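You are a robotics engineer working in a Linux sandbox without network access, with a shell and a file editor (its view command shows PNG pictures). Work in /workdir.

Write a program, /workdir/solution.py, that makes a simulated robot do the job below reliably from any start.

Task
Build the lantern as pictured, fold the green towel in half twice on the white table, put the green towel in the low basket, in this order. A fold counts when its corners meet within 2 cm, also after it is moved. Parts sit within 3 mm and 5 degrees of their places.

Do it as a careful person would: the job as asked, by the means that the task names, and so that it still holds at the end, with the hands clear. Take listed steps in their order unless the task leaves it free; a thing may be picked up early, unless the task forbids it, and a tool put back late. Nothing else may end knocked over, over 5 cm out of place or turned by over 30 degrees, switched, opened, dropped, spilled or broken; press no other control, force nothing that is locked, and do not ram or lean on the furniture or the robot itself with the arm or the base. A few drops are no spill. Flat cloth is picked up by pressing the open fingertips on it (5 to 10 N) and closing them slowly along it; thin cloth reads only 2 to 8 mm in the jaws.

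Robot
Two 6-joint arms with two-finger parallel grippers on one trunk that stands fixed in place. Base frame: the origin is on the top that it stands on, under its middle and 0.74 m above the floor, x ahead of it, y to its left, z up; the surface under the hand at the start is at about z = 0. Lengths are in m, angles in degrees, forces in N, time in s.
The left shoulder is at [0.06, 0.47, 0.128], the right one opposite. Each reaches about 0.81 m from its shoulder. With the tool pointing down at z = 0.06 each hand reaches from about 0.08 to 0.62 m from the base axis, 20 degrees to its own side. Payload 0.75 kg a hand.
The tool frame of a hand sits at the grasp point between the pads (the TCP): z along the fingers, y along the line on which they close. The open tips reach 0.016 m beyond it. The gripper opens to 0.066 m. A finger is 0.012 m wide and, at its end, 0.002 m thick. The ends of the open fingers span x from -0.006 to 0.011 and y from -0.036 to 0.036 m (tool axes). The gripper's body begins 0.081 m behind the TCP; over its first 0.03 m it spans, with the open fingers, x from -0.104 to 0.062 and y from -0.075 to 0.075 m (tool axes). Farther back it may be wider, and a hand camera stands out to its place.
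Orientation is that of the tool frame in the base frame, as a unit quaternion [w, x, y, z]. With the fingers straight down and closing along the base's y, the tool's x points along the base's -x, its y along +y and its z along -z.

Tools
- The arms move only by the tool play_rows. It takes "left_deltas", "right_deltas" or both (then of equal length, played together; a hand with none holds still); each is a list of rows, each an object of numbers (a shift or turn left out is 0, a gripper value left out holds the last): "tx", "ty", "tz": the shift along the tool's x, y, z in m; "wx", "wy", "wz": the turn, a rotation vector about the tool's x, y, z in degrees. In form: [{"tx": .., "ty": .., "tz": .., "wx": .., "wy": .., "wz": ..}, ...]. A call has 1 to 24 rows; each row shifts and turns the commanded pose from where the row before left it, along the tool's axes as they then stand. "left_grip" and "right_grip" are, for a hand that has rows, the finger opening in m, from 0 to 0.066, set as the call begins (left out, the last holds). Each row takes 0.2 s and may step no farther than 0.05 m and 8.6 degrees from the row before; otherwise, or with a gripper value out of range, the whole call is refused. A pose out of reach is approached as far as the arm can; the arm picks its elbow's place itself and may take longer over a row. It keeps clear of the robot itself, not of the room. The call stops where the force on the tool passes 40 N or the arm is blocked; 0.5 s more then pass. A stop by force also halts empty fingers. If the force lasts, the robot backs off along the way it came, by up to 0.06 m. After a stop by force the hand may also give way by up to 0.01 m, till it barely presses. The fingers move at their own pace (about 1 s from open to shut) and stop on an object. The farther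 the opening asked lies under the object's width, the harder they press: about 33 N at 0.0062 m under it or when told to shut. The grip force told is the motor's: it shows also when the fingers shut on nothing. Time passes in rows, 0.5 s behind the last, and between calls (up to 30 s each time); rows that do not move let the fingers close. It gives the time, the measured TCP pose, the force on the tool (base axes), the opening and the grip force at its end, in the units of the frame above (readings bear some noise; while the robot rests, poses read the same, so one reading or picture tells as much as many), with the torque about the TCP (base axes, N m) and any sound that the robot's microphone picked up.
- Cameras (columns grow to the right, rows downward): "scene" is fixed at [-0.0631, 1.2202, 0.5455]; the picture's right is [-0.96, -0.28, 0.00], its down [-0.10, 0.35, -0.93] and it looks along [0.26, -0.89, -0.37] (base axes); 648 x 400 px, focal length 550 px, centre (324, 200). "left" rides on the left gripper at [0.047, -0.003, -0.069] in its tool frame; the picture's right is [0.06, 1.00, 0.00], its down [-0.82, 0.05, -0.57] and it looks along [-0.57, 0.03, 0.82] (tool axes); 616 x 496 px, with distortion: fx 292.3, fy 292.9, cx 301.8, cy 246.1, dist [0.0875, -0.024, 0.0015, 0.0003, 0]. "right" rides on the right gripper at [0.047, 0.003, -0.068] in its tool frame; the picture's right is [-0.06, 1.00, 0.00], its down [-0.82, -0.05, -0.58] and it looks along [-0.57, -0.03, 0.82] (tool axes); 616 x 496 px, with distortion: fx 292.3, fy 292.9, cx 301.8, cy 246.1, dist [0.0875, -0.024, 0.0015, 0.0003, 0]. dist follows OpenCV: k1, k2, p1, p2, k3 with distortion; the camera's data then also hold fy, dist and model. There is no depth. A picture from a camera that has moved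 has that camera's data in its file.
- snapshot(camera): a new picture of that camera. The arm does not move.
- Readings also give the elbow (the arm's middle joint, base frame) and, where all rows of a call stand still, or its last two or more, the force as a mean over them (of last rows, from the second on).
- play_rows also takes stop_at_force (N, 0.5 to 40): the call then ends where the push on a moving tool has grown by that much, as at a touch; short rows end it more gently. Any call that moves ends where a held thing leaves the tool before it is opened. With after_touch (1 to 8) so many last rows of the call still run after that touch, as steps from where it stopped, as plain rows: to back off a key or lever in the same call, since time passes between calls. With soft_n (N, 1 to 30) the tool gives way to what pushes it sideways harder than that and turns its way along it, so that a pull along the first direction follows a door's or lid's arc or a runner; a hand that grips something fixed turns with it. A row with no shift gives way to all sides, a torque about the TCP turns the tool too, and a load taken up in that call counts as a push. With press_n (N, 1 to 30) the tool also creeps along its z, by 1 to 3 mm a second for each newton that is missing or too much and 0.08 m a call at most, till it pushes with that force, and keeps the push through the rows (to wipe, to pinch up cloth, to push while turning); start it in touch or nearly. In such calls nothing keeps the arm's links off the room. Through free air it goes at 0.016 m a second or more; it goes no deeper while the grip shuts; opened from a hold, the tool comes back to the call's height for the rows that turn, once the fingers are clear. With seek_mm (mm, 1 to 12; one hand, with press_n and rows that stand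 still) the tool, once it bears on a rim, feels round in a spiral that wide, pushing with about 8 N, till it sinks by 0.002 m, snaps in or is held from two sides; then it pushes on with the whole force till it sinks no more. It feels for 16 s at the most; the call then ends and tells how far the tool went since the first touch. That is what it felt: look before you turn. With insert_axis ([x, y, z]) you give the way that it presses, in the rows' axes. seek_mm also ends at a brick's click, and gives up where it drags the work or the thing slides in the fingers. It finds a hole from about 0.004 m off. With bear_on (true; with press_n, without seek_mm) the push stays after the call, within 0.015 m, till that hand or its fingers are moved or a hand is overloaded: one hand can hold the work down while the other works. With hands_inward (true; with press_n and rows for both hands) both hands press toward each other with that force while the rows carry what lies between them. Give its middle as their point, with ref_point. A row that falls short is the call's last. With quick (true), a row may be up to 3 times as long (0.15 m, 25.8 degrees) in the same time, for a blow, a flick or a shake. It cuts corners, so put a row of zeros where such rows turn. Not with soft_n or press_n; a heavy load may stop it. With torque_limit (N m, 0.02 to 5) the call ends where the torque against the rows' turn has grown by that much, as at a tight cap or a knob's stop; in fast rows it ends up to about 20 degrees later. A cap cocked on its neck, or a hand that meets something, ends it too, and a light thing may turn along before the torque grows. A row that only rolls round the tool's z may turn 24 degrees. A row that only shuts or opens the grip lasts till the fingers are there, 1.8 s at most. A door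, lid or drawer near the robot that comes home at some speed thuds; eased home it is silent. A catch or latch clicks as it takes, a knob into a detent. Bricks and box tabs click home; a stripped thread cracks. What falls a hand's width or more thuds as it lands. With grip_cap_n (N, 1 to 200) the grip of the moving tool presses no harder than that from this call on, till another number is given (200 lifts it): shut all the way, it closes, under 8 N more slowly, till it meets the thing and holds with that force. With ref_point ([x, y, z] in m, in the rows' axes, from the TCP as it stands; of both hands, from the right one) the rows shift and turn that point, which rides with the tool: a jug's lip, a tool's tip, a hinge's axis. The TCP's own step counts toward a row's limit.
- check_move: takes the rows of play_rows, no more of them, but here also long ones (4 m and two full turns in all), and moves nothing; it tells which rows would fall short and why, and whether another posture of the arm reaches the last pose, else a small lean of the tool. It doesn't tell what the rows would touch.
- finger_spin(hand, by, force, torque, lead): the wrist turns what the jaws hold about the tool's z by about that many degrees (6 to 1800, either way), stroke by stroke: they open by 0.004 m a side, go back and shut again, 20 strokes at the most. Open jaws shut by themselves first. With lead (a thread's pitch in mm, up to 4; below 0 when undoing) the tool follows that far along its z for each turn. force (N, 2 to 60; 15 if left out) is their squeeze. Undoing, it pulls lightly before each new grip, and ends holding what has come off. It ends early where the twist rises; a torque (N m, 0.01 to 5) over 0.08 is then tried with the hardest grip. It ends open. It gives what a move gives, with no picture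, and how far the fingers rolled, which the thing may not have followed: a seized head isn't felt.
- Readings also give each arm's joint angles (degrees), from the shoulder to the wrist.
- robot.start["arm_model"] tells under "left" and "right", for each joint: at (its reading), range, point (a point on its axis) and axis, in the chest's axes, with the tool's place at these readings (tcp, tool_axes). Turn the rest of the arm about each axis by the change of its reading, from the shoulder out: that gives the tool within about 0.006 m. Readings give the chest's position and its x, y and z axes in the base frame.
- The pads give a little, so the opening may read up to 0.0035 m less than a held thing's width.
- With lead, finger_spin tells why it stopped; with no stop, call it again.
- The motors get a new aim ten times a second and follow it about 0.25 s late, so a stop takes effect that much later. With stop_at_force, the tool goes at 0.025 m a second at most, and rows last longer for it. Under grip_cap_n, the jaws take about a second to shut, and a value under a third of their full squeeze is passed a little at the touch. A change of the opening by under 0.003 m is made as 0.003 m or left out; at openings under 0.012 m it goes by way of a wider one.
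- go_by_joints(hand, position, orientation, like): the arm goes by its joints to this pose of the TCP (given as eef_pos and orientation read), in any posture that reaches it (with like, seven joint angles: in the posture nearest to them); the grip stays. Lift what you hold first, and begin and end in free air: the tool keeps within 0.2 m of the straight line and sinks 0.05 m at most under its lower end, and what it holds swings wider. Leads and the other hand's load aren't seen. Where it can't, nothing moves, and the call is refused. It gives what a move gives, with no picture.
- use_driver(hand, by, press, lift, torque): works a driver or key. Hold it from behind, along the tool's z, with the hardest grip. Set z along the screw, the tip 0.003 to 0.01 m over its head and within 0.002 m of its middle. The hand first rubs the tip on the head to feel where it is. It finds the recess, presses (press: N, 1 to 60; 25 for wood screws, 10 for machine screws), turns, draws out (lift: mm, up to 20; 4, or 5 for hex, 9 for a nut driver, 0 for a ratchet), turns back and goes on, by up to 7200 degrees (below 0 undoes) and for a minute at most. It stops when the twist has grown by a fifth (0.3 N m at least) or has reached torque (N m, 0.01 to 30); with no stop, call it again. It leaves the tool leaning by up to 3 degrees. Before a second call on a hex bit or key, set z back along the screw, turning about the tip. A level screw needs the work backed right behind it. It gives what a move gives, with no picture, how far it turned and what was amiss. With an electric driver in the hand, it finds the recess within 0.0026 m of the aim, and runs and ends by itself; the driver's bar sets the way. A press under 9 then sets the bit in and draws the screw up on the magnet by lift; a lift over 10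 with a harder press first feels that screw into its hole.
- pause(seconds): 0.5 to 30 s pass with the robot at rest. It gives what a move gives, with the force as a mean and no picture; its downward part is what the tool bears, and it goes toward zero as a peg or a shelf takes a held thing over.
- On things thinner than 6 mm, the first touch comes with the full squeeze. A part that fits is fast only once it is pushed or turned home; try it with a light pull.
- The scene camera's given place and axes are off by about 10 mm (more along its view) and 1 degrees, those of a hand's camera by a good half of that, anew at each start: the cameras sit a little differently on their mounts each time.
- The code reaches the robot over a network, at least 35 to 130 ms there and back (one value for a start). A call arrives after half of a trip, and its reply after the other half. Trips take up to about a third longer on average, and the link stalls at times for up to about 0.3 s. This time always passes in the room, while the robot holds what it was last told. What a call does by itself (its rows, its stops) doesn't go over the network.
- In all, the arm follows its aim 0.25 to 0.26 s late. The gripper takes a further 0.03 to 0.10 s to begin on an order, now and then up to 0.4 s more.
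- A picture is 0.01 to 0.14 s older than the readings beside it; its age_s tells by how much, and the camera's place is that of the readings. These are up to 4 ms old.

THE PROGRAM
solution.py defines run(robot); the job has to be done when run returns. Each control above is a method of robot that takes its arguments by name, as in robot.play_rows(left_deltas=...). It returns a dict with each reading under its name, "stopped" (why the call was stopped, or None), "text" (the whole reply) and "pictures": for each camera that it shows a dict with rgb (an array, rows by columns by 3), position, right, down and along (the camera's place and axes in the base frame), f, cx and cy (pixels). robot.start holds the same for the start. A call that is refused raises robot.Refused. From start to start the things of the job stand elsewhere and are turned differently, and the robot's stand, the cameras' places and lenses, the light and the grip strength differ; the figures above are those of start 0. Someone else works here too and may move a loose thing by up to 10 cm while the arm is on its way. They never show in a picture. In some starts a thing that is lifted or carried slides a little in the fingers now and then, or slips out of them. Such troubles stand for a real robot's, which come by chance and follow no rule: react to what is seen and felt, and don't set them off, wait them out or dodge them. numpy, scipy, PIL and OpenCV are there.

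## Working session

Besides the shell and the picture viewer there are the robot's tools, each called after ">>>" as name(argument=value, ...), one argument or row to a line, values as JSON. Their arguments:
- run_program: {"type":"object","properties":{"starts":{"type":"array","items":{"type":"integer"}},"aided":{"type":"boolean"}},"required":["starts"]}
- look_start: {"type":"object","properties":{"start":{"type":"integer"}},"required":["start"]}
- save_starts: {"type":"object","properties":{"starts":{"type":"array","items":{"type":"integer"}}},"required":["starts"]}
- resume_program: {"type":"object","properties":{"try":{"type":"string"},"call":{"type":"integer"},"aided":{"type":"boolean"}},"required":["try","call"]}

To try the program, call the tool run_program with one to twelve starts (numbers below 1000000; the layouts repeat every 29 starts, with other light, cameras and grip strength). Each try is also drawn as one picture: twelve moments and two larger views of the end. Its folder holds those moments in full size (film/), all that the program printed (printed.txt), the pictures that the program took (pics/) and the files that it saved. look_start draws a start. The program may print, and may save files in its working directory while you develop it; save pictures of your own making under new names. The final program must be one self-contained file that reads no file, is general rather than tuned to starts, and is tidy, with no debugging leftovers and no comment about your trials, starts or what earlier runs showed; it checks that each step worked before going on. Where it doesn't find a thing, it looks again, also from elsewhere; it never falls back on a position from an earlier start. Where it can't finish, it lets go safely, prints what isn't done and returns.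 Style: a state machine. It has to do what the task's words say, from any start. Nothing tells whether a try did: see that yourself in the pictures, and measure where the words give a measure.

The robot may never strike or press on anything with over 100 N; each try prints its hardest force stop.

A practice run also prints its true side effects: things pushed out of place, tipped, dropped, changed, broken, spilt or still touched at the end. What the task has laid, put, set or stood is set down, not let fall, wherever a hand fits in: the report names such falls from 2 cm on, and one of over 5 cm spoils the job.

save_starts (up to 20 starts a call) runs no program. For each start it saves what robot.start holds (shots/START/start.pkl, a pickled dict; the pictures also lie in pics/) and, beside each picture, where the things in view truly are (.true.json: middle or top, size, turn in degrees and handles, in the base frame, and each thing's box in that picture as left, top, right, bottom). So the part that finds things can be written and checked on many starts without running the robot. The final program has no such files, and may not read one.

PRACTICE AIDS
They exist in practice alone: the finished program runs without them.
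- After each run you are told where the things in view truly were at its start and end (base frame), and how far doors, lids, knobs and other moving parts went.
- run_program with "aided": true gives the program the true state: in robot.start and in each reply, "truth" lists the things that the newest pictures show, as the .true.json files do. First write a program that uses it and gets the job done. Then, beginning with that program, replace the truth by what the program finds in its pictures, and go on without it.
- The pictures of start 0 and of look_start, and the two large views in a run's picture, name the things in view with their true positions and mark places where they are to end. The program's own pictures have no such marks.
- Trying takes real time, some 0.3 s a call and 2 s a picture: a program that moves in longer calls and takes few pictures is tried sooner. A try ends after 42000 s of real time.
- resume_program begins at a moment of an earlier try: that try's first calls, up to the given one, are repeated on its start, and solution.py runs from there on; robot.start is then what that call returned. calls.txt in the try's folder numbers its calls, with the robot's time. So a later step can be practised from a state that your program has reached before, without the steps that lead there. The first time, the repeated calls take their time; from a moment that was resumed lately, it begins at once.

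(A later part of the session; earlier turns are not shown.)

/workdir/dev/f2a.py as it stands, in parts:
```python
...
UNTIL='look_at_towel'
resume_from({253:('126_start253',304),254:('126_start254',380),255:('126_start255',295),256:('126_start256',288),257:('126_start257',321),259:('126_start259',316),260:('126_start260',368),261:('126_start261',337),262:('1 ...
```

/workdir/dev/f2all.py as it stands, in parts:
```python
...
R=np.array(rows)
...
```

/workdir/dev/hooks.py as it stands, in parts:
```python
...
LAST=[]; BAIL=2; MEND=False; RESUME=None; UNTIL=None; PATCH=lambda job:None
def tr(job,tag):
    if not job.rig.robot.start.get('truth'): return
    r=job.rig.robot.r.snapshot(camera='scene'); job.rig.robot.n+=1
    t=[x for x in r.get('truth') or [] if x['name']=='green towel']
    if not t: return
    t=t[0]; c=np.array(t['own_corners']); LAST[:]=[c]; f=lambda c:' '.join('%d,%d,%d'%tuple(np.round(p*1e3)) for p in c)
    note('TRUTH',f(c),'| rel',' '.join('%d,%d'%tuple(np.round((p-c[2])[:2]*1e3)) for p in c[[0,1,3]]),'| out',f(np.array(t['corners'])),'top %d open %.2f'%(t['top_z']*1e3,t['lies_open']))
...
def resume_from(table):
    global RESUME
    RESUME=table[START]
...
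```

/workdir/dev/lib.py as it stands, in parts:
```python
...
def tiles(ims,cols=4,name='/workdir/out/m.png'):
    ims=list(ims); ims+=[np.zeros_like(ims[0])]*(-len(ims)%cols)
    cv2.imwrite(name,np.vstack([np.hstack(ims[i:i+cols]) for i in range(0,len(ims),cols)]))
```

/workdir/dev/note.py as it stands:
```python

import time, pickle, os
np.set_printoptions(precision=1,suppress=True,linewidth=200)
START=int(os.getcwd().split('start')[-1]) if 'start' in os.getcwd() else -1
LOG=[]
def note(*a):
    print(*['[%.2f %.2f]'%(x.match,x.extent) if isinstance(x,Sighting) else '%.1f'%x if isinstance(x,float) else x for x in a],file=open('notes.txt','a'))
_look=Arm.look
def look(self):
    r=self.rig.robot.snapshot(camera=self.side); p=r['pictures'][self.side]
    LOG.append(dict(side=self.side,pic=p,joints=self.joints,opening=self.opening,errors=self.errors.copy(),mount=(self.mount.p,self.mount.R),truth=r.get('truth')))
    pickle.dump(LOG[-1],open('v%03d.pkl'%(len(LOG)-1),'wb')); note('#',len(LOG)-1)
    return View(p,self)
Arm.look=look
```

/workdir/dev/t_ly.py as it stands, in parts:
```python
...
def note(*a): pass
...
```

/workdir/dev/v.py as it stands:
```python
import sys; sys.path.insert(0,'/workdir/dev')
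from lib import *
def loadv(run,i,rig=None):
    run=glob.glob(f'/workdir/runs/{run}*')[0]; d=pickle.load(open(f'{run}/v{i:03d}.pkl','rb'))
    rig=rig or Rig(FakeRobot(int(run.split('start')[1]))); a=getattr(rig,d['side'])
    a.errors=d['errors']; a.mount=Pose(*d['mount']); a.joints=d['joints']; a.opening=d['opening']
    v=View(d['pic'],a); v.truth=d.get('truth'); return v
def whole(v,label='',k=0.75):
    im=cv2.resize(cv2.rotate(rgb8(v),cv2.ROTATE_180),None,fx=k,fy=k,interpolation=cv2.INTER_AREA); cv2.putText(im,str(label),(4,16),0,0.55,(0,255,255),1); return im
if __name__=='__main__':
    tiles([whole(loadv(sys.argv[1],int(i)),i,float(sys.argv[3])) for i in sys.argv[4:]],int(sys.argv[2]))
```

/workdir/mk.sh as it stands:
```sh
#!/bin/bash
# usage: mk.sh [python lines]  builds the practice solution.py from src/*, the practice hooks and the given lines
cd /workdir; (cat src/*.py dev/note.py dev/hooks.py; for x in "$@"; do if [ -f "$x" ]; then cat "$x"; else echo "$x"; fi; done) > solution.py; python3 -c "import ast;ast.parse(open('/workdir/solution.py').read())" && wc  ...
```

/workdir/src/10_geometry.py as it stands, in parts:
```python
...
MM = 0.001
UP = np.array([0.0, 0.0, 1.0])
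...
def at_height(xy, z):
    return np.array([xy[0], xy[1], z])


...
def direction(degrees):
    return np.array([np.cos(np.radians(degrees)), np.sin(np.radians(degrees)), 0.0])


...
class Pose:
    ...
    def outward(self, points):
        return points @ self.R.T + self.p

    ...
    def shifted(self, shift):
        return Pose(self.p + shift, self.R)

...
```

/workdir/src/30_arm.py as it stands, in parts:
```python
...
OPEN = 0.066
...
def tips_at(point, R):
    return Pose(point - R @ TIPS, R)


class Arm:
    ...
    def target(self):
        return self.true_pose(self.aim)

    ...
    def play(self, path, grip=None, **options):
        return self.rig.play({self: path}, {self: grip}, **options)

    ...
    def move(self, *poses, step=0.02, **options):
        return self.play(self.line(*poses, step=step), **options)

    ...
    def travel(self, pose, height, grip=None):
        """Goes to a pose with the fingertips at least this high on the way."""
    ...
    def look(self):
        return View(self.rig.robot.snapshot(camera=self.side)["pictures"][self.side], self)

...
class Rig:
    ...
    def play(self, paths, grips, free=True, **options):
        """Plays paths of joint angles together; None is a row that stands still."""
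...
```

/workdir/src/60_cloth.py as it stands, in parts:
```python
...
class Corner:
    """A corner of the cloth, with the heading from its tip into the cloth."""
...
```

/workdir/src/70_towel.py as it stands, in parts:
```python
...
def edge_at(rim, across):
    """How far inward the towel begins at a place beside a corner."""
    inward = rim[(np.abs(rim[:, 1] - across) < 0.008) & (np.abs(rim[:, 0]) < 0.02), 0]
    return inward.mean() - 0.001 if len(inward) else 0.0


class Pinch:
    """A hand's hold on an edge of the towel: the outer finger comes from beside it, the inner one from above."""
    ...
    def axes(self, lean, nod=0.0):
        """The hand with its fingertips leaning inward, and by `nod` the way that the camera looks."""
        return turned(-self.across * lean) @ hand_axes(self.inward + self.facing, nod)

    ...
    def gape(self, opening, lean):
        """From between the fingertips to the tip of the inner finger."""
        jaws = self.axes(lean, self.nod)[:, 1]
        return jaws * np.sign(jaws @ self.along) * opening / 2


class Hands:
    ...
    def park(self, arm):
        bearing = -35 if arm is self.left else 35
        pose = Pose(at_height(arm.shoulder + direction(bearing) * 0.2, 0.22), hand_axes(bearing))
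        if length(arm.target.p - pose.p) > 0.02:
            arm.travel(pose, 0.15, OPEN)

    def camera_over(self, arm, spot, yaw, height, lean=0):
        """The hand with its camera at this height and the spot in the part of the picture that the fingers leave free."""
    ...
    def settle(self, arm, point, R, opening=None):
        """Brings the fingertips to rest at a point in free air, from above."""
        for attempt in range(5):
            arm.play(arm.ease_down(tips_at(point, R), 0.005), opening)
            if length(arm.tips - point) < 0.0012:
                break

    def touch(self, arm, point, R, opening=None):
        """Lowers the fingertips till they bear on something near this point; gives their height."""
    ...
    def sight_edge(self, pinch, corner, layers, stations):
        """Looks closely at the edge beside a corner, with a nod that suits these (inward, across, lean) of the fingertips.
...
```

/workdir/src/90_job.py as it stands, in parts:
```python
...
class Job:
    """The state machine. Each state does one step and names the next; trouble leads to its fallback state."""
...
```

```bash
cd /workdir && cat > dev/tt.py <<'EOF'
import sys,glob,re,numpy as np
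for d in sorted(sum([glob.glob('/workdir/runs/%s*'%a) for a in sys.argv[1:]],[])):
    print(d[-12:]); tag=''
    for l in open(d+'/notes.txt'):
        l=re.sub(' +',' ',l).replace('[ ','[').replace(' ]',']')
        if l.startswith(('tips','opened','shut','TROUBLE','VAR','STOP')): tag+=l.strip()+' '
        elif l.startswith('TRUTH'):
            c=np.array([list(map(int,p.split(','))) for p in l.split()[1:5]]); print('  ',tag.ljust(30),'c0',c[0][:2],'c2',c[2],'c3-c2',c[3]-c[2],'top',l.split('top ')[1].split()[0]); tag=''
EOF
python3 dev/tt.py 127 128 129; ls runs/127_start256/pics | tr '\n' ' '
```

```text
127_start256
   shut 7.3                       c0 [ 192 -165] c2 [188 264  21] c3-c2 [ 16   9 -11] top 33
   tips [240.6 230.5 24.3]        c0 [ 192 -165] c2 [187 238  47] c3-c2 [16 15 -9] top 56
   tips [230.4 49.1 206.3]        c0 [ 192 -165] c2 [177  47 235] c3-c2 [ 21  33 -18] top 239
   tips [227.4 35. 208.]          c0 [ 192 -165] c2 [172  30 226] c3-c2 [ 22  34 -12] top 246
   tips [235.1 -109.7 66.5]       c0 [ 192 -165] c2 [ 178 -116   79] c3-c2 [21 33 -9] top 117
   tips [235.9 -135.3 40.8]       c0 [ 192 -166] c2 [ 179 -146   52] c3-c2 [18 33 -6] top 94
   opened                         c0 [ 192 -166] c2 [ 189 -178   36] c3-c2 [ 7 37 21] top 57
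                                  c0 [ 192 -166] c2 [ 194 -193    5] c3-c2 [-5 16 13] top 34
                                  c0 [ 192 -166] c2 [ 194 -194    7] c3-c2 [-5 17 11] top 34
                                  c0 [ 192 -166] c2 [ 194 -194    7] c3-c2 [-5 17 11] top 34
                                  c0 [ 192 -166] c2 [ 194 -194    7] c3-c2 [-5 17 11] top 34
128_start253
   STOPPED 318 stopped in row 3 (left hand): the held thing left the tool; the commanded pose is now the measured one shut 7.0  c0 [ 188 -171] c2 [196 254  33] c3-c2 [ 5  7 -8] top 33
   tips [243.1 226.7 25.]         c0 [ 188 -171] c2 [196 217  57] c3-c2 [ 6 15 -4] top 57
   tips [234.5 44.7 205.6]        c0 [ 188 -171] c2 [176  35 225] c3-c2 [18 33  2] top 234
   tips [235.4 24.5 212.4]        c0 [ 188 -171] c2 [175  14 222] c3-c2 [18 34  8] top 247
   tips [240.8 -121.3 68.1]       c0 [ 188 -171] c2 [ 181 -131   67] c3-c2 [15 30 16] top 113
   tips [241. -145.3 41.7]        c0 [ 188 -172] c2 [ 183 -161   43] c3-c2 [11 28 12] top 88
   opened                         c0 [ 188 -171] c2 [ 191 -162   49] c3-c2 [1 7 1] top 58
                                  c0 [ 187 -171] c2 [ 192 -189   14] c3-c2 [-8 18  5] top 33
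                                  c0 [ 187 -171] c2 [ 192 -189   14] c3-c2 [-8 18  5] top 34
                                  c0 [ 187 -171] c2 [ 192 -189   14] c3-c2 [-8 18  5] top 34
                                  c0 [ 187 -171] c2 [ 192 -189   14] c3-c2 [-8 18  5] top 34
129_start260
   shut 6.4                       c0 [ 195 -163] c2 [192 260  35] c3-c2 [  6   9 -13] top 35
   tips [235.8 233.8 25.]         c0 [ 195 -163] c2 [191 236  56] c3-c2 [  7  18 -15] top 56
   tips [237.5 42.2 199.7]        c0 [ 195 -163] c2 [197  42 229] c3-c2 [18 27  0] top 230
   tips [226.1 30.4 204.5]        c0 [ 195 -163] c2 [181  23 227] c3-c2 [17 31  3] top 241
   tips [234.4 -109.7 64.4]       c0 [ 196 -163] c2 [ 190 -119   82] c3-c2 [16 32  7] top 111
   tips [235.3 -135. 41.3]        c0 [ 195 -163] c2 [ 191 -144   57] c3-c2 [15 30  7] top 89
   opened                         c0 [ 195 -163] c2 [ 194 -165   38] c3-c2 [ 9 13 19] top 63
                                  c0 [ 195 -163] c2 [ 196 -181   11] c3-c2 [2 4 7] top 33
                                  c0 [ 195 -163] c2 [ 196 -181   11] c3-c2 [2 4 6] top 35
                                  c0 [ 195 -163] c2 [ 196 -181   11] c3-c2 [2 4 6] top 35
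                                  c0 [ 195 -163] c2 [ 196 -181   11] c3-c2 [2 4 6] top 35
329_left.json 329_left.png 333_left.json 333_left.png 347_scene.json 347_scene.png 349_scene.json 349_scene.png 351_scene.json 351_scene.png 352_left.json 352_left.png 354_scene.json 354_scene.png 356_scene.json 356_scene.png 358_scene.json 358_scene.png 360_scene.json 360_scene.png 362_scene.json 362_scene.png 364_scene.json 364_scene.png 366_scene.json 366_scene.png 367_scene.json 367_scene.png 
```

```bash
cd /workdir && cat > dev/side.py <<'EOF'
# side views of the folded towel's near edge
def _side(job):
    T=job.towel; H=T.hands; arm=T.left; tr(job,'')
    for spot,yaw in (((0.19,0.035,0),-45),((0.19,-0.03,0),-60)):
        pose=H.camera_over(arm,np.array(spot)-direction(yaw)*0.03,yaw,0.07,44)
        arm.travel(pose,0.1,OPEN); arm.look()
    return None
Job.look_at_towel=_side
resume_from({256:('126_start256',int(os.environ.get('X',0)) or C256),260:('126_start260',C260),253:('126_start253',C253)})
EOF
for s in 256 260 253; do grep -A30 "== fold_twice" runs/126_start$s/notes.txt | grep -m1 "== look_at"; done
```

```text
== look_at_towel call 311 real 843
== look_at_towel call 392 real 947
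== look_at_towel call 326 real 801
```

```bash
cd /workdir && sed -i "s/int(os.environ.get('X',0)) or C256/311/; s/C260/392/; s/C253/326/" dev/side.py && ./mk.sh dev/side.py
```

```text
2272 solution.py
```

>>> resume_program(
  try="126_start256",
  call=311,
  aided=true,
)

```text
start 256: the program ran to its end; ended at 548 s after 5 calls; force stops 0; side effects: none; picture: runs/130_start256/film.png
truly, at the start (base frame, m): lantern foot middle [0.192, 0.168, 0.015], turned -65.0 degrees; lantern cup middle [0.369, 0.345, 0.007], turned 60.0 degrees; lantern tealight middle [0.128, 0.282, 0.009], turned -21.0 degrees; lantern glass middle [0.461, 0.279, 0.035], turned 0.0 degrees; lantern band middle [0.237, 0.439, 0.008], turned 59.0 degrees; lantern crown middle [0.489, 0.186, 0.013], turned -71.0 degrees; green towel middle [0.331, -0.11, 0.004], its own corners [[0.196, -0.343, 0.003], [0.338, -0.219, 0.008], [0.451, 0.131, 0.003], [0.363, -0.051, 0.008]], 81% lying open; white table top [0.35, -0.1, 0.0], turned -90.0 degrees; leaflet middle [0.655, -0.106, 0.133], turned -93.0 degrees; laundry powder box middle [0.7, 0.25, 0.118], turned -90.0 degrees; low basket middle [0.384, -0.467, 0.034], turned -91.0 degrees
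truly, at the end (base frame, m): lantern foot middle [0.423, 0.44, 0.015], turned -33.0 degrees; lantern glass middle [0.422, 0.441, 0.059], turned -9.0 degrees; lantern band middle [0.423, 0.441, 0.032], turned 68.0 degrees; lantern crown middle [0.421, 0.441, 0.1], turned -74.0 degrees; green towel middle [0.261, -0.072, 0.012], its own corners [[0.192, -0.166, 0.003], [0.194, -0.177, 0.006], [0.196, -0.196, 0.007], [0.195, -0.179, 0.023]], 27% lying open; white table top [0.35, -0.1, 0.0], turned -90.0 degrees; low basket top [0.384, -0.467, 0.004], turned -91.0 degrees; low basket middle [0.384, -0.467, 0.034], turned -91.0 degrees; parts bin middle [0.395, -0.66, 0.063], turned -90.0 degrees
```

>>> resume_program(
  try="126_start260",
  call=392,
  aided=true,
)

```text
start 260: the program ran to its end; ended at 662 s after 5 calls; force stops 0; side effects: none; picture: runs/131_start260/film.png
truly, at the start (base frame, m): lantern foot middle [0.198, 0.095, 0.015], turned -130.0 degrees; lantern tealight middle [0.39, 0.308, 0.009], turned 101.0 degrees; lantern glass middle [0.399, 0.39, 0.035], turned -9.0 degrees; lantern band middle [0.545, 0.275, 0.008], turned -8.0 degrees; lantern crown middle [0.272, 0.411, 0.013], turned 103.0 degrees; green towel middle [0.371, -0.112, 0.004], its own corners [[0.238, -0.346, 0.003], [0.378, -0.221, 0.008], [0.489, 0.13, 0.003], [0.402, -0.053, 0.008]], 81% lying open; white table top [0.35, -0.1, 0.0], turned -90.0 degrees; low basket top [0.39, -0.456, 0.004], turned -88.0 degrees; leaflet middle [0.65, -0.078, 0.133], turned -91.0 degrees; laundry powder box middle [0.7, 0.25, 0.118], turned -90.0 degrees; low basket middle [0.39, -0.456, 0.034], turned -88.0 degrees
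truly, at the end (base frame, m): lantern foot middle [0.466, 0.479, 0.015], turned -158.0 degrees; lantern glass middle [0.467, 0.479, 0.059], turned -94.0 degrees; lantern band middle [0.466, 0.479, 0.032], turned -66.0 degrees; lantern crown middle [0.467, 0.479, 0.1], turned 29.0 degrees; green towel middle [0.265, -0.063, 0.013], its own corners [[0.195, -0.163, 0.003], [0.21, -0.176, 0.005], [0.195, -0.175, 0.012], [0.199, -0.173, 0.018]], 27% lying open; white table top [0.35, -0.1, 0.0], turned -90.0 degrees; low basket top [0.39, -0.456, 0.004], turned -88.0 degrees; low basket middle [0.39, -0.456, 0.034], turned -88.0 degrees; parts bin middle [0.395, -0.66, 0.063], turned -90.0 degrees
```

```bash
cd /workdir && python3 - <<'EOF'
import sys; sys.path.insert(0,'dev')
from v import *
tiles([whole(loadv(r,i),r+str(i),1.0) for r in ('130','131') for i in (0,1)],2)
EOF
```

```text
(no output)
```

View /workdir/out/m.png

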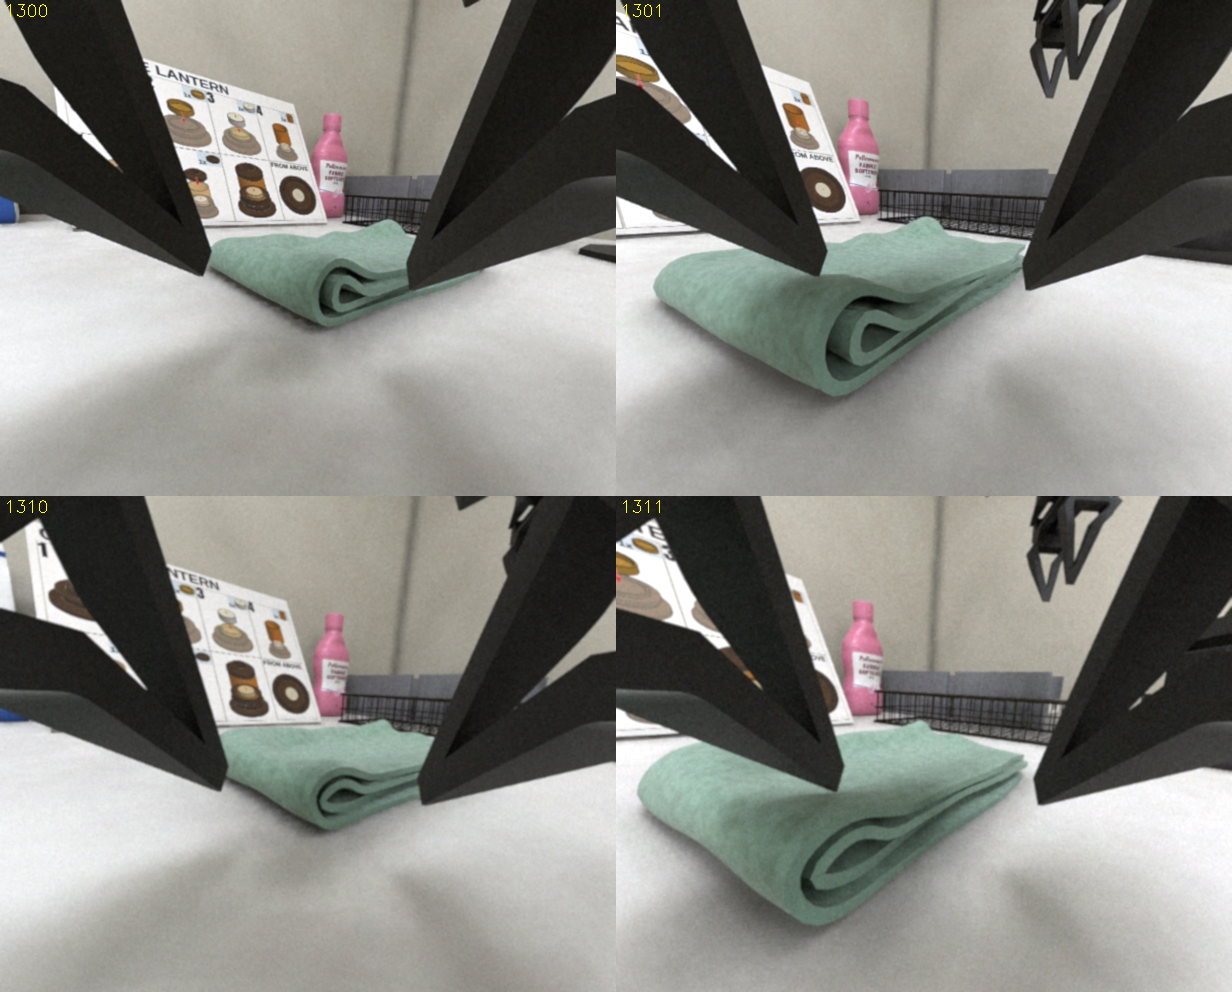

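```bash
cd /workdir && python3 - <<'EOF'
import sys; sys.argv=['x','10','11','12']; sys.path.insert(0,'dev')
from f2all import R,np
e01,e32,s=R[:,6],R[:,7],R[:,9]
# s=(y2+y3-y1)/2, y1=-e01, y3-y2=e32
y2=(2*s-e01-e32)/2; y3=y2+e32
a=-y3; b=-y2-e01
import matplotlib; matplotlib.use('Agg'); import matplotlib.pyplot as P
f,ax=P.subplots(1,3,figsize=(13,4.3))
col=np.where(R[:,4]<5,'r',np.where(R[:,0]>=126,'g','b'))
ax[0].scatter(a,b,c=col); ax[0].set_xlabel('a=c3-c0'); ax[0].set_ylabel('b=c2-c1'); ax[0].grid()
ax[1].scatter(e01,e32,c=col); ax[1].set_xlabel('e01'); ax[1].set_ylabel('e32'); ax[1].grid()
ax[2].scatter(s,e01+e32,c=col); ax[2].set_xlabel('s'); ax[2].set_ylabel('total'); ax[2].grid()
P.tight_layout(); P.savefig('out/m.png',dpi=85)
EOF
```

```text
Traceback (most recent call last):
  File "<stdin>", line 7, in <module>
ModuleNotFoundError: No module named 'matplotlib'
```

View /workdir/out/m.png

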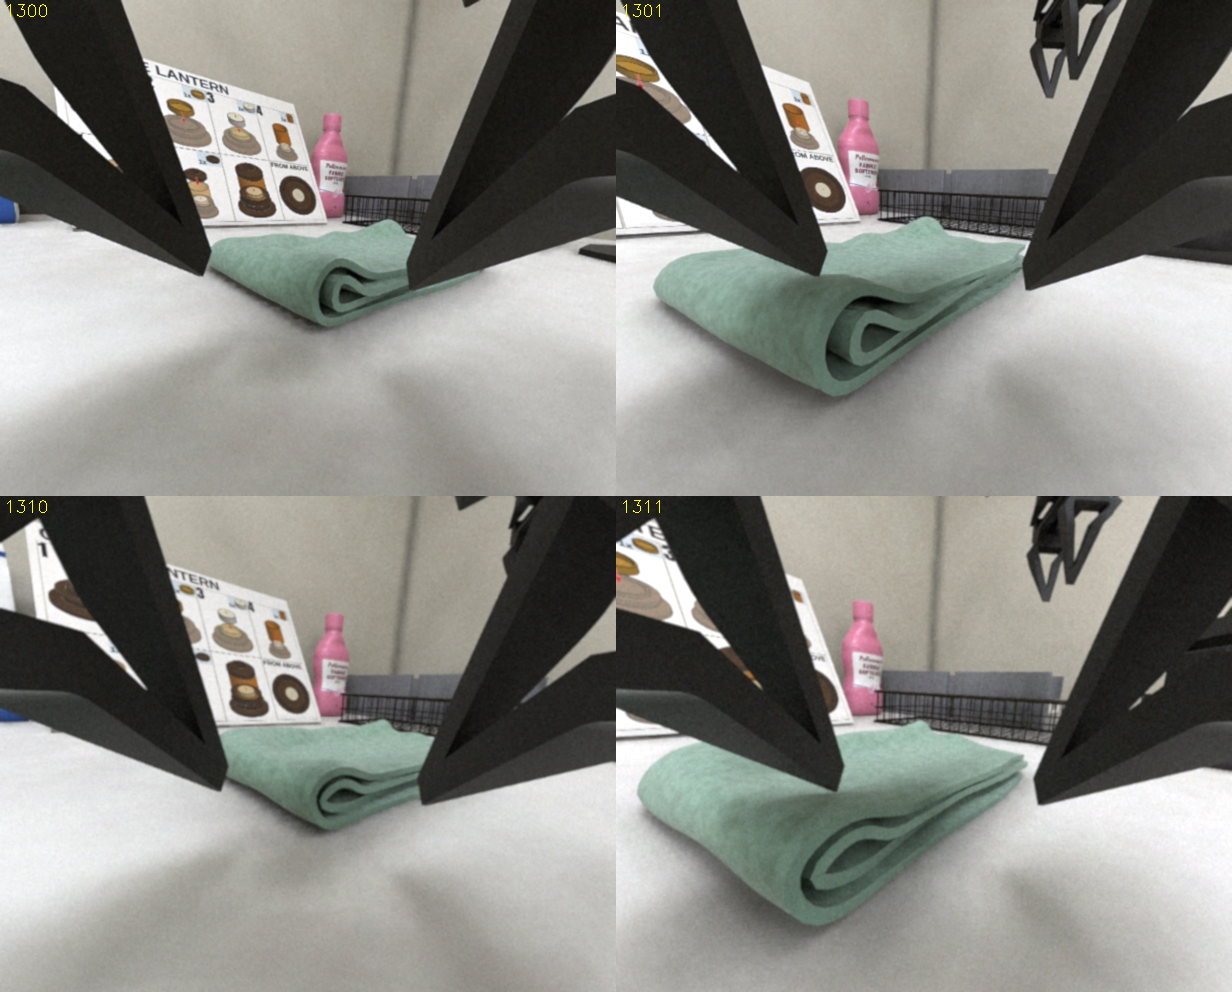

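```bash
cd /workdir && python3 - <<'EOF'
import sys; sys.argv=['x','10','11','12']; sys.path.insert(0,'dev')
from f2all import R,np
e01,e32,s=R[:,6],R[:,7],R[:,9]
y2=(2*s-e01-e32)/2; y3=y2+e32
a=-y3; b=-y2-e01
for bb in range(25,-12,-2):
    print('%3d'%bb,''.join((lambda m:(('f' if (R[m,4]<5).all() else '')+','.join('%d'%e for e in e01[m])).center(7) if m.any() else '   .   ')((b>=bb-1)&(b<bb+1)&(a>=aa-1.5)&(a<aa+1.5)) for aa in range(-12,13,3)))
print('   ',''.join(('%d'%aa).center(7) for aa in range(-12,13,3)))
EOF
```

```text
 25    .      .      .      .      .      .      .      .      .   
 23    .      .      .      .      .      .      .      f6     .   
 21    .      .      .      .      .      .      .      .      .   
 19    .      .      .      .      .      .     6,6     .    14,11 
 17    .      .      .      .     4,4   6,5,6    .     f11   10,11 
 15    .      .      .      .      .      .      .     f12     .   
 13    .      .      .      3      8      .      .      .      .   
 11    .      .      .      4      .      .      .      .      .   
  9    .      .      .      7      11     .      .      .     f12  
  7    .      .      .      2      11   7,11,9   .      .      .   
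  5    .      .      4      .    6,12,9   .    10,14    .      .   
  3    .      6      9      12     .      .      .      .      12  
  1    .      .      7     9,12   8,9     10     .      .      .   
 -1    .      .    10,13   8,7    7,10    .      .      13     .   
 -3    .      .      8     7,14    .      .     f14     .      .   
 -5    .      .      .      .      .      12     .      .      .   
 -7    .      .      .      .      .      .      .      .      .   
 -9    .      .      .      .      .      .      .      .      .   
-11    .      .      .      .      .      .      .      .      .   
      -12     -9     -6     -3     0      3      6      9      12  
```

```bash
cd /workdir && for s in 253 254 255 256 257 259 260 261 262 264; do echo -n "$s "; awk '/== pick_up_towel/{f=1} f&&(/^lean/||/^pinch/||/^shut/||/^carried/)' runs/126_start$s/notes.txt | tr -s ' ' | grep -v "^carried" | cut -c1-110 | tr '\n' '|'; grep "^carried" runs/126_start$s/notes.txt | tail -1; done; cat dev/cyc7.py dev/cy.py; python3 dev/cy.py 124 125 | tail -50
```

```text
253 pinch right depth 36.0 edge [ 7.1 4.2 -0.5 -1.5 -1.2] nod 0 touch 1.2|shut 10.0|lean 30.0 42.0 42.0 42.0 30.0 30.0|carried [-0.5  1.4  0.6] 8.7
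254 pinch right depth 36.0 edge [ 2.9 2.3 -0.9 -2. -2.4] nod 0 touch 2.0|shut 11.3|lean 30.0 42.0 42.0 42.0 30.0 30.0|carried [3.4 1.2 2.1] 9.0
255 pinch right depth 36.0 edge [ 4.9 0. -3.8 -2.8 -3.7] nod -6 touch 3.8|shut 9.9|lean 30.0 42.0 42.0 42.0 30.0 30.0|carried [2.3 2.9 1.1] 8.6
256 pinch right depth 42.0 edge [ 8.5 4.9 0.6 -0.9 0.5] nod 0 touch 2.2|shut 9.5|lean 30.0 42.0 42.0 42.0 30.0 30.0|carried [2.5 1.  0.6] 7.7
257 pinch right depth 36.0 edge [ 7.4 1.2 -3.1 -0.9 -2.5] nod 0 touch 1.6|shut 10.4|lean 30.0 42.0 42.0 42.0 30.0 30.0|carried [ 0.9  1.2 -0.7] 9.0
259 pinch right depth 36.0 edge [ 5.3 2. -2.7 -2.4 -3.1] nod -3 touch 1.7|shut 9.5|lean 30.0 42.0 42.0 42.0 30.0 30.0|carried [2.1 3.6 0.6] 8.3
260 pinch right depth 36.0 edge [-0.2 -0.2 -3.1 -2.4 -3.6] nod -3 touch 0.0|shut 9.3|lean 30.0 42.0 42.0 39.0 30.0 30.0|carried [0.6 2.6 0.2] 8.3
261 pinch right depth 36.0 edge [ 7.5 3.5 0. -1. -0.5] nod -6 touch 1.7|shut 11.0|lean 30.0 42.0 42.0 42.0 30.0 30.0|carried [0.1 1.7 1.6] 8.8
262 pinch right depth 36.0 edge [ 0.7 -0.6 -3.5 -3.3 -3.9] nod 0 touch 2.0|shut 9.6|lean 30.0 42.0 42.0 42.0 30.0 30.0|carried [2.  3.8 0.9] 7.8
264 pinch right depth 38.0 edge [ 3.6 -0.1 -2.6 -2.2 -2.6] nod -3 touch 3.6|shut 10.2|lean 30.0 42.0 42.0 39.0 30.0 30.0|carried [4.2 3.4 2. ] 8.9
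# repeated carries on the table with different landings
L0=list(LAY)
LA={'d':L0,
    'e':[(0.04,0.25,0.31,35,6),(0.11,0.25,0.22,48,7),(0.075,0.3,0.18,48,4),(0.005,0.5,0.105,45,6),(-0.05,0.6,0.055,30,5),(-0.085,0.6,0.038,30,4)],
    'f':[(0.04,0.25,0.31,45,6),(0.10,0.25,0.21,65,7),(0.07,0.3,0.17,65,4),(0.0,0.5,0.105,55,6),(-0.05,0.6,0.055,30,5),(-0.085,0.6,0.038,30,4)]}
def cyc(job,y='d',basket=0):
    global LAY
    T=job.towel; H=T.hands; arm=T.right; LAY=LA[y]
    T.look_over(); S=T.spread; job.y0=getattr(job,'y0',S.corners[0].tip[1]+0.125)
    c=LAST[0]; T.overhang=(c[0,1]-c[:,1].min())
    try: T.pick_up()
    except Trouble as t:
        note('TROUBLE',t)
        if 'layer' not in str(t): tr(job,'')
        tr(job,''); H.let_go(); tr(job,''); return False
    if basket: T.lay_in()
    else:
        F=Pose(np.array([0.272,job.y0,-0.004]),about_z(90)); q=Pinch(arm,90,-90,0,0); c=S.depth/2+T.pinch.aside
        H.carry({arm:[(F.outward(np.array([x-0.01,c*sh,z])),q.axes(le),rows) for x,sh,z,le,rows in LAY]},0); tr(job,'')
        H.release(arm,away=-arm.target.R[:,2]*0.07)
    tr(job,''); return True
def cycles(job):
    tr(job,'')
    for v in VARIANTS:
        for k in range(2):
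            note('== cyc',str(v).replace(' ',''),'call',job.rig.robot.n,'real 0')
            try:
                if cyc(job,**v): break
            except Trouble as t: note('TROUBLE',t); return
        if np.ptp(LAST[0][:,:2],axis=0).max()>0.06: break
def _pick(job): cycles(job); job.in_basket=True; return None
Job.pick_up_towel=_pick
VARIANTS=[dict(y=c) for c in {245:'efdef',249:'fedfe',247:'efedf'}[START]]
BAIL=4; MEND=True
resume_from({245:('120_start245',354),249:('120_start249',355),247:('120_start247',422)})
import sys,glob,numpy as np
# per carry: offsets of the layers against the lowest at pick-up (toward the crease, longer), their change, the grip and the corners' heights in it
def rel(t,order,basket=False):
    c,m=t; c=c[order]; d=(c[1:]-c[0])[:,:2]; s=np.sign(m-c[:,:2].mean(0))
    return np.c_[d[:,1]*s[1],-d[:,0]] if basket else d*[s[0],-1]
def load(runs):
    for d in sorted(sum([glob.glob('/workdir/runs/%s*'%a) for a in runs],[])):
        T=[]; on=False; v=None; order=[0,1,2,3]
        for l in open(d+'/notes.txt'):
            w=l.split()
            if l.startswith('== pick_up_towel'): on=True
            if not on: continue
            if l.startswith('== cyc'): v=eval(w[2])
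            if l.startswith('shut'): sh=float(w[1])
            if l.startswith('TROUBLE'): print('  ',d[-3:],l.strip()[:80])
            if l.startswith('== finish'): break
            if l.startswith('TRUTH'):
                P=lambda w:np.array([list(map(int,p.split(','))) for p in w]); k=w.index('out')
                T.append((P(w[1:5]),P(w[k+1:w.index('top')])[:,:2].mean(0)))
                if len(T)%3==1 and len(T)>1:
                    yield dict(run=d[-3:],n=len(T)//3,v=v,before=rel(T[-4],order),after=rel(T[-1],order,v.get('basket')),w=sh,z=T[-3][0][order,2],z1=T[-1][0][order,2],mid=rel(T[-3],order))
                    if v.get('flip',0) and not v.get('push'): order=order[::-1]
if __name__=='__main__':
    f=lambda c:' '.join('%d,%d'%tuple(x) for x in c)
    for r in load(sys.argv[1:]): print(r['run'],f(r['before']),'D',f(r['after']-r['before']),'w%.0f z'%r['w'],*r['z'],'|',*r['z1'],'|',*[k[0]+str(x).replace(' ','') for k,x in r['v'].items() if k not in ('path','eye')],'mid '+f(r['mid']) if r['v'].get('push') else '')
245 1,10 -1,11 -1,3 D 2,1 3,3 -1,1 w11 z 14 30 42 48 | 3 5 12 20 | ye 
245 3,11 2,14 -2,4 D 3,0 2,2 2,4 w10 z 13 25 38 46 | 3 4 11 18 | yf 
245 6,11 4,16 0,8 D -3,-3 -4,-5 -6,-7 w9 z 12 21 37 44 | 3 8 13 20 | yd 
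245 3,8 0,11 -6,1 D 8,7 9,8 6,6 w11 z 8 28 42 45 | 4 4 12 24 | ye 
245 11,15 9,19 0,7 D -1,-2 -3,-1 0,4 w12 z 16 33 47 52 | 3 10 18 26 | yf 
249 0,10 -2,14 0,7 D 5,4 9,7 3,5 w12 z 14 26 40 45 | 3 3 6 16 | yf 
   249 TROUBLE stopped in row 10 (right hand): the force on the tool passed its limit a
249 5,14 7,21 3,12 D 0,1 -2,0 -1,2 w12 z 3 3 10 19 | 3 3 7 17 | ye 
249 5,15 5,21 2,14 D -12,-17 -11,-8 -12,-7 w11 z 3 3 30 51 | 3 8 13 19 | ye 
249 -7,-2 -6,13 -10,7 D 4,6 1,-2 -2,-3 w11 z 7 15 29 33 | 3 8 14 18 | yd 
249 -3,4 -5,11 -12,4 D -5,-2 -9,-8 -11,-9 w12 z 5 27 41 44 | 3 7 12 16 | yf 
249 -8,2 -14,3 -23,-5 D 1,3 -1,-3 -2,-8 w12 z 17 25 33 36 | 3 7 12 15 | ye 
```

```bash
cd /workdir && for s in 253 254 255 256 257 259 260 261 262 264 265; do echo -n "$s "; grep -A60 "== fold_twice" runs/126_start$s/notes.txt | grep "^==" | awk '{printf "%s:%s ",$2,$4}'; echo; done
cat > dev/tug.py <<'EOF'
# draws the uppermost layer outward: one fingertip pins the ledge, the other drags the top
def tug(job,zin,zout,o=0.03,d=0.013,aside=-0.022,pin=0.006):
    T=job.towel; H=T.hands; arm=T.right; c=LAST[0]
    note('VAR',zin/MM,zout/MM,o/MM,d/MM,aside/MM,pin/MM)
    p=Pinch(arm,90,-90,aside,0,o)
    corner=Corner(np.array([c[:,0].min(),c[:,1].min(),0.008]),45)
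    frame,rim=H.sight_edge(p,corner,4,[(0.01,aside,15)])
    edge=frame.outward(np.array([edge_at(rim,aside),aside,0])); note('edge',edge/MM)
    lean=np.degrees(np.arcsin((zin-zout)/(o-d/2))); R=p.axes(lean,p.nod)
    if not hasattr(job,'z0'):
        job.z0=H.touch(arm,edge-p.along*0.04,p.axes(0,p.nod),o); note('z0',job.z0/MM); arm.move(arm.target.shifted(UP*0.04),step=0.01)
    mid=at_height(edge+p.along*pin,job.z0+zout)+p.gape(o,lean)
    H.settle(arm,at_height(mid,0.035),R,o)
    arm.move(tips_at(mid,R),step=0.003,free=False); note('tips',(arm.tips-mid)/MM,arm.force)
    try: arm.play([None]*2,o-d,free=False)
    except Slip: pass
    note('shut',arm.opening/MM,arm.force); tr(job,'')
    try: arm.move(arm.target.shifted(UP*0.04),step=0.005)
    except Slip: arm.move(tips_at(at_height(mid,0.05),R),step=0.005)
    tr(job,'')
def _go(job):
    job.towel.hands.park(job.towel.left); tr(job,'')
    for v in VARS[START]: tug(job,*v)
Job.look_at_towel=_go
VARS={253:[(0.018,0.011),(0.015,0.008),(0.012,0.006)],255:[(0.015,0.008),(0.012,0.006),(0.009,0.003)],257:[(0.012,0.006),(0.012,0.006)],264:[(0.016,0.0,0.04,0.015,-0.022,-0.003),(0.013,0.0,0.04,0.015,-0.022,-0.003)]}
resume_from({253:('126_start253',326),255:('126_start255',317),257:('126_start257',343),264:('126_start264',331)})
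EOF
cat > dev/tt.py <<'EOF'
import sys,glob,re,numpy as np
for d in sorted(sum([glob.glob('/workdir/runs/%s*'%a) for a in sys.argv[1:]],[])):
    print(d[-12:]); tag=''
    for l in open(d+'/notes.txt'):
        l=re.sub(' +',' ',l).replace('[ ','[').replace(' ]',']')
        if l.startswith(('tips','opened','shut','TROUBLE','VAR','STOP','edge','z0')): tag+=l.strip()[:60]+' '
        elif l.startswith('TRUTH'):
            c=np.array([list(map(int,p.split(','))) for p in l.split()[1:5]]); d=c-c[0]
            print('  c0 %d,%d'%tuple(c[0,:2]),'p',*-d[1:,1],'x',*d[1:,0],'z',*c[1:,2],'MAX %d'%max(np.linalg.norm((a-b)[:2]) for a in c for b in c),'top',l.split('top ')[1].split()[0],tag); tag=''
EOF
```

```text
253 fold_twice:304 look_at_towel:326 check_fold:333 slide_towel:337 look_at_towel:352 pick_up_towel:356 lay_in_basket:374 
254 fold_twice:380 look_at_towel:402 check_fold:409 slide_towel:413 look_at_towel:429 pick_up_towel:433 lay_in_basket:452 
255 fold_twice:295 look_at_towel:317 check_fold:322 pick_up_towel:326 lay_in_basket:344 check_basket:354 finish:359 end:call 
256 fold_twice:288 look_at_towel:311 check_fold:318 slide_towel:322 look_at_towel:339 pick_up_towel:343 lay_in_basket:363 
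257 fold_twice:321 look_at_towel:344 check_fold:349 slide_towel:353 look_at_towel:368 pick_up_towel:372 lay_in_basket:394 check_basket:404 
259 fold_twice:316 look_at_towel:337 check_fold:342 slide_towel:346 look_at_towel:361 pick_up_towel:365 lay_in_basket:383 check_basket:393 
260 fold_twice:368 look_at_towel:392 check_fold:397 slide_towel:401 look_at_towel:419 pick_up_towel:423 lay_in_basket:443 
261 fold_twice:337 look_at_towel:358 check_fold:365 pick_up_towel:369 lay_in_basket:389 check_basket:401 finish:405 end:call 
262 fold_twice:342 look_at_towel:364 check_fold:369 slide_towel:373 look_at_towel:388 pick_up_towel:392 lay_in_basket:410 check_basket:418 finish:422 end:call 
264 fold_twice:308 look_at_towel:333 check_fold:340 slide_towel:344 look_at_towel:360 pick_up_towel:364 lay_in_basket:382 
265 fold_twice:324 look_at_towel:346 check_fold:351 pick_up_towel:355 let_go:376 find_basket:379 look_at_towel:385 pick_up_towel:389 let_go:404 find_basket:407 
```

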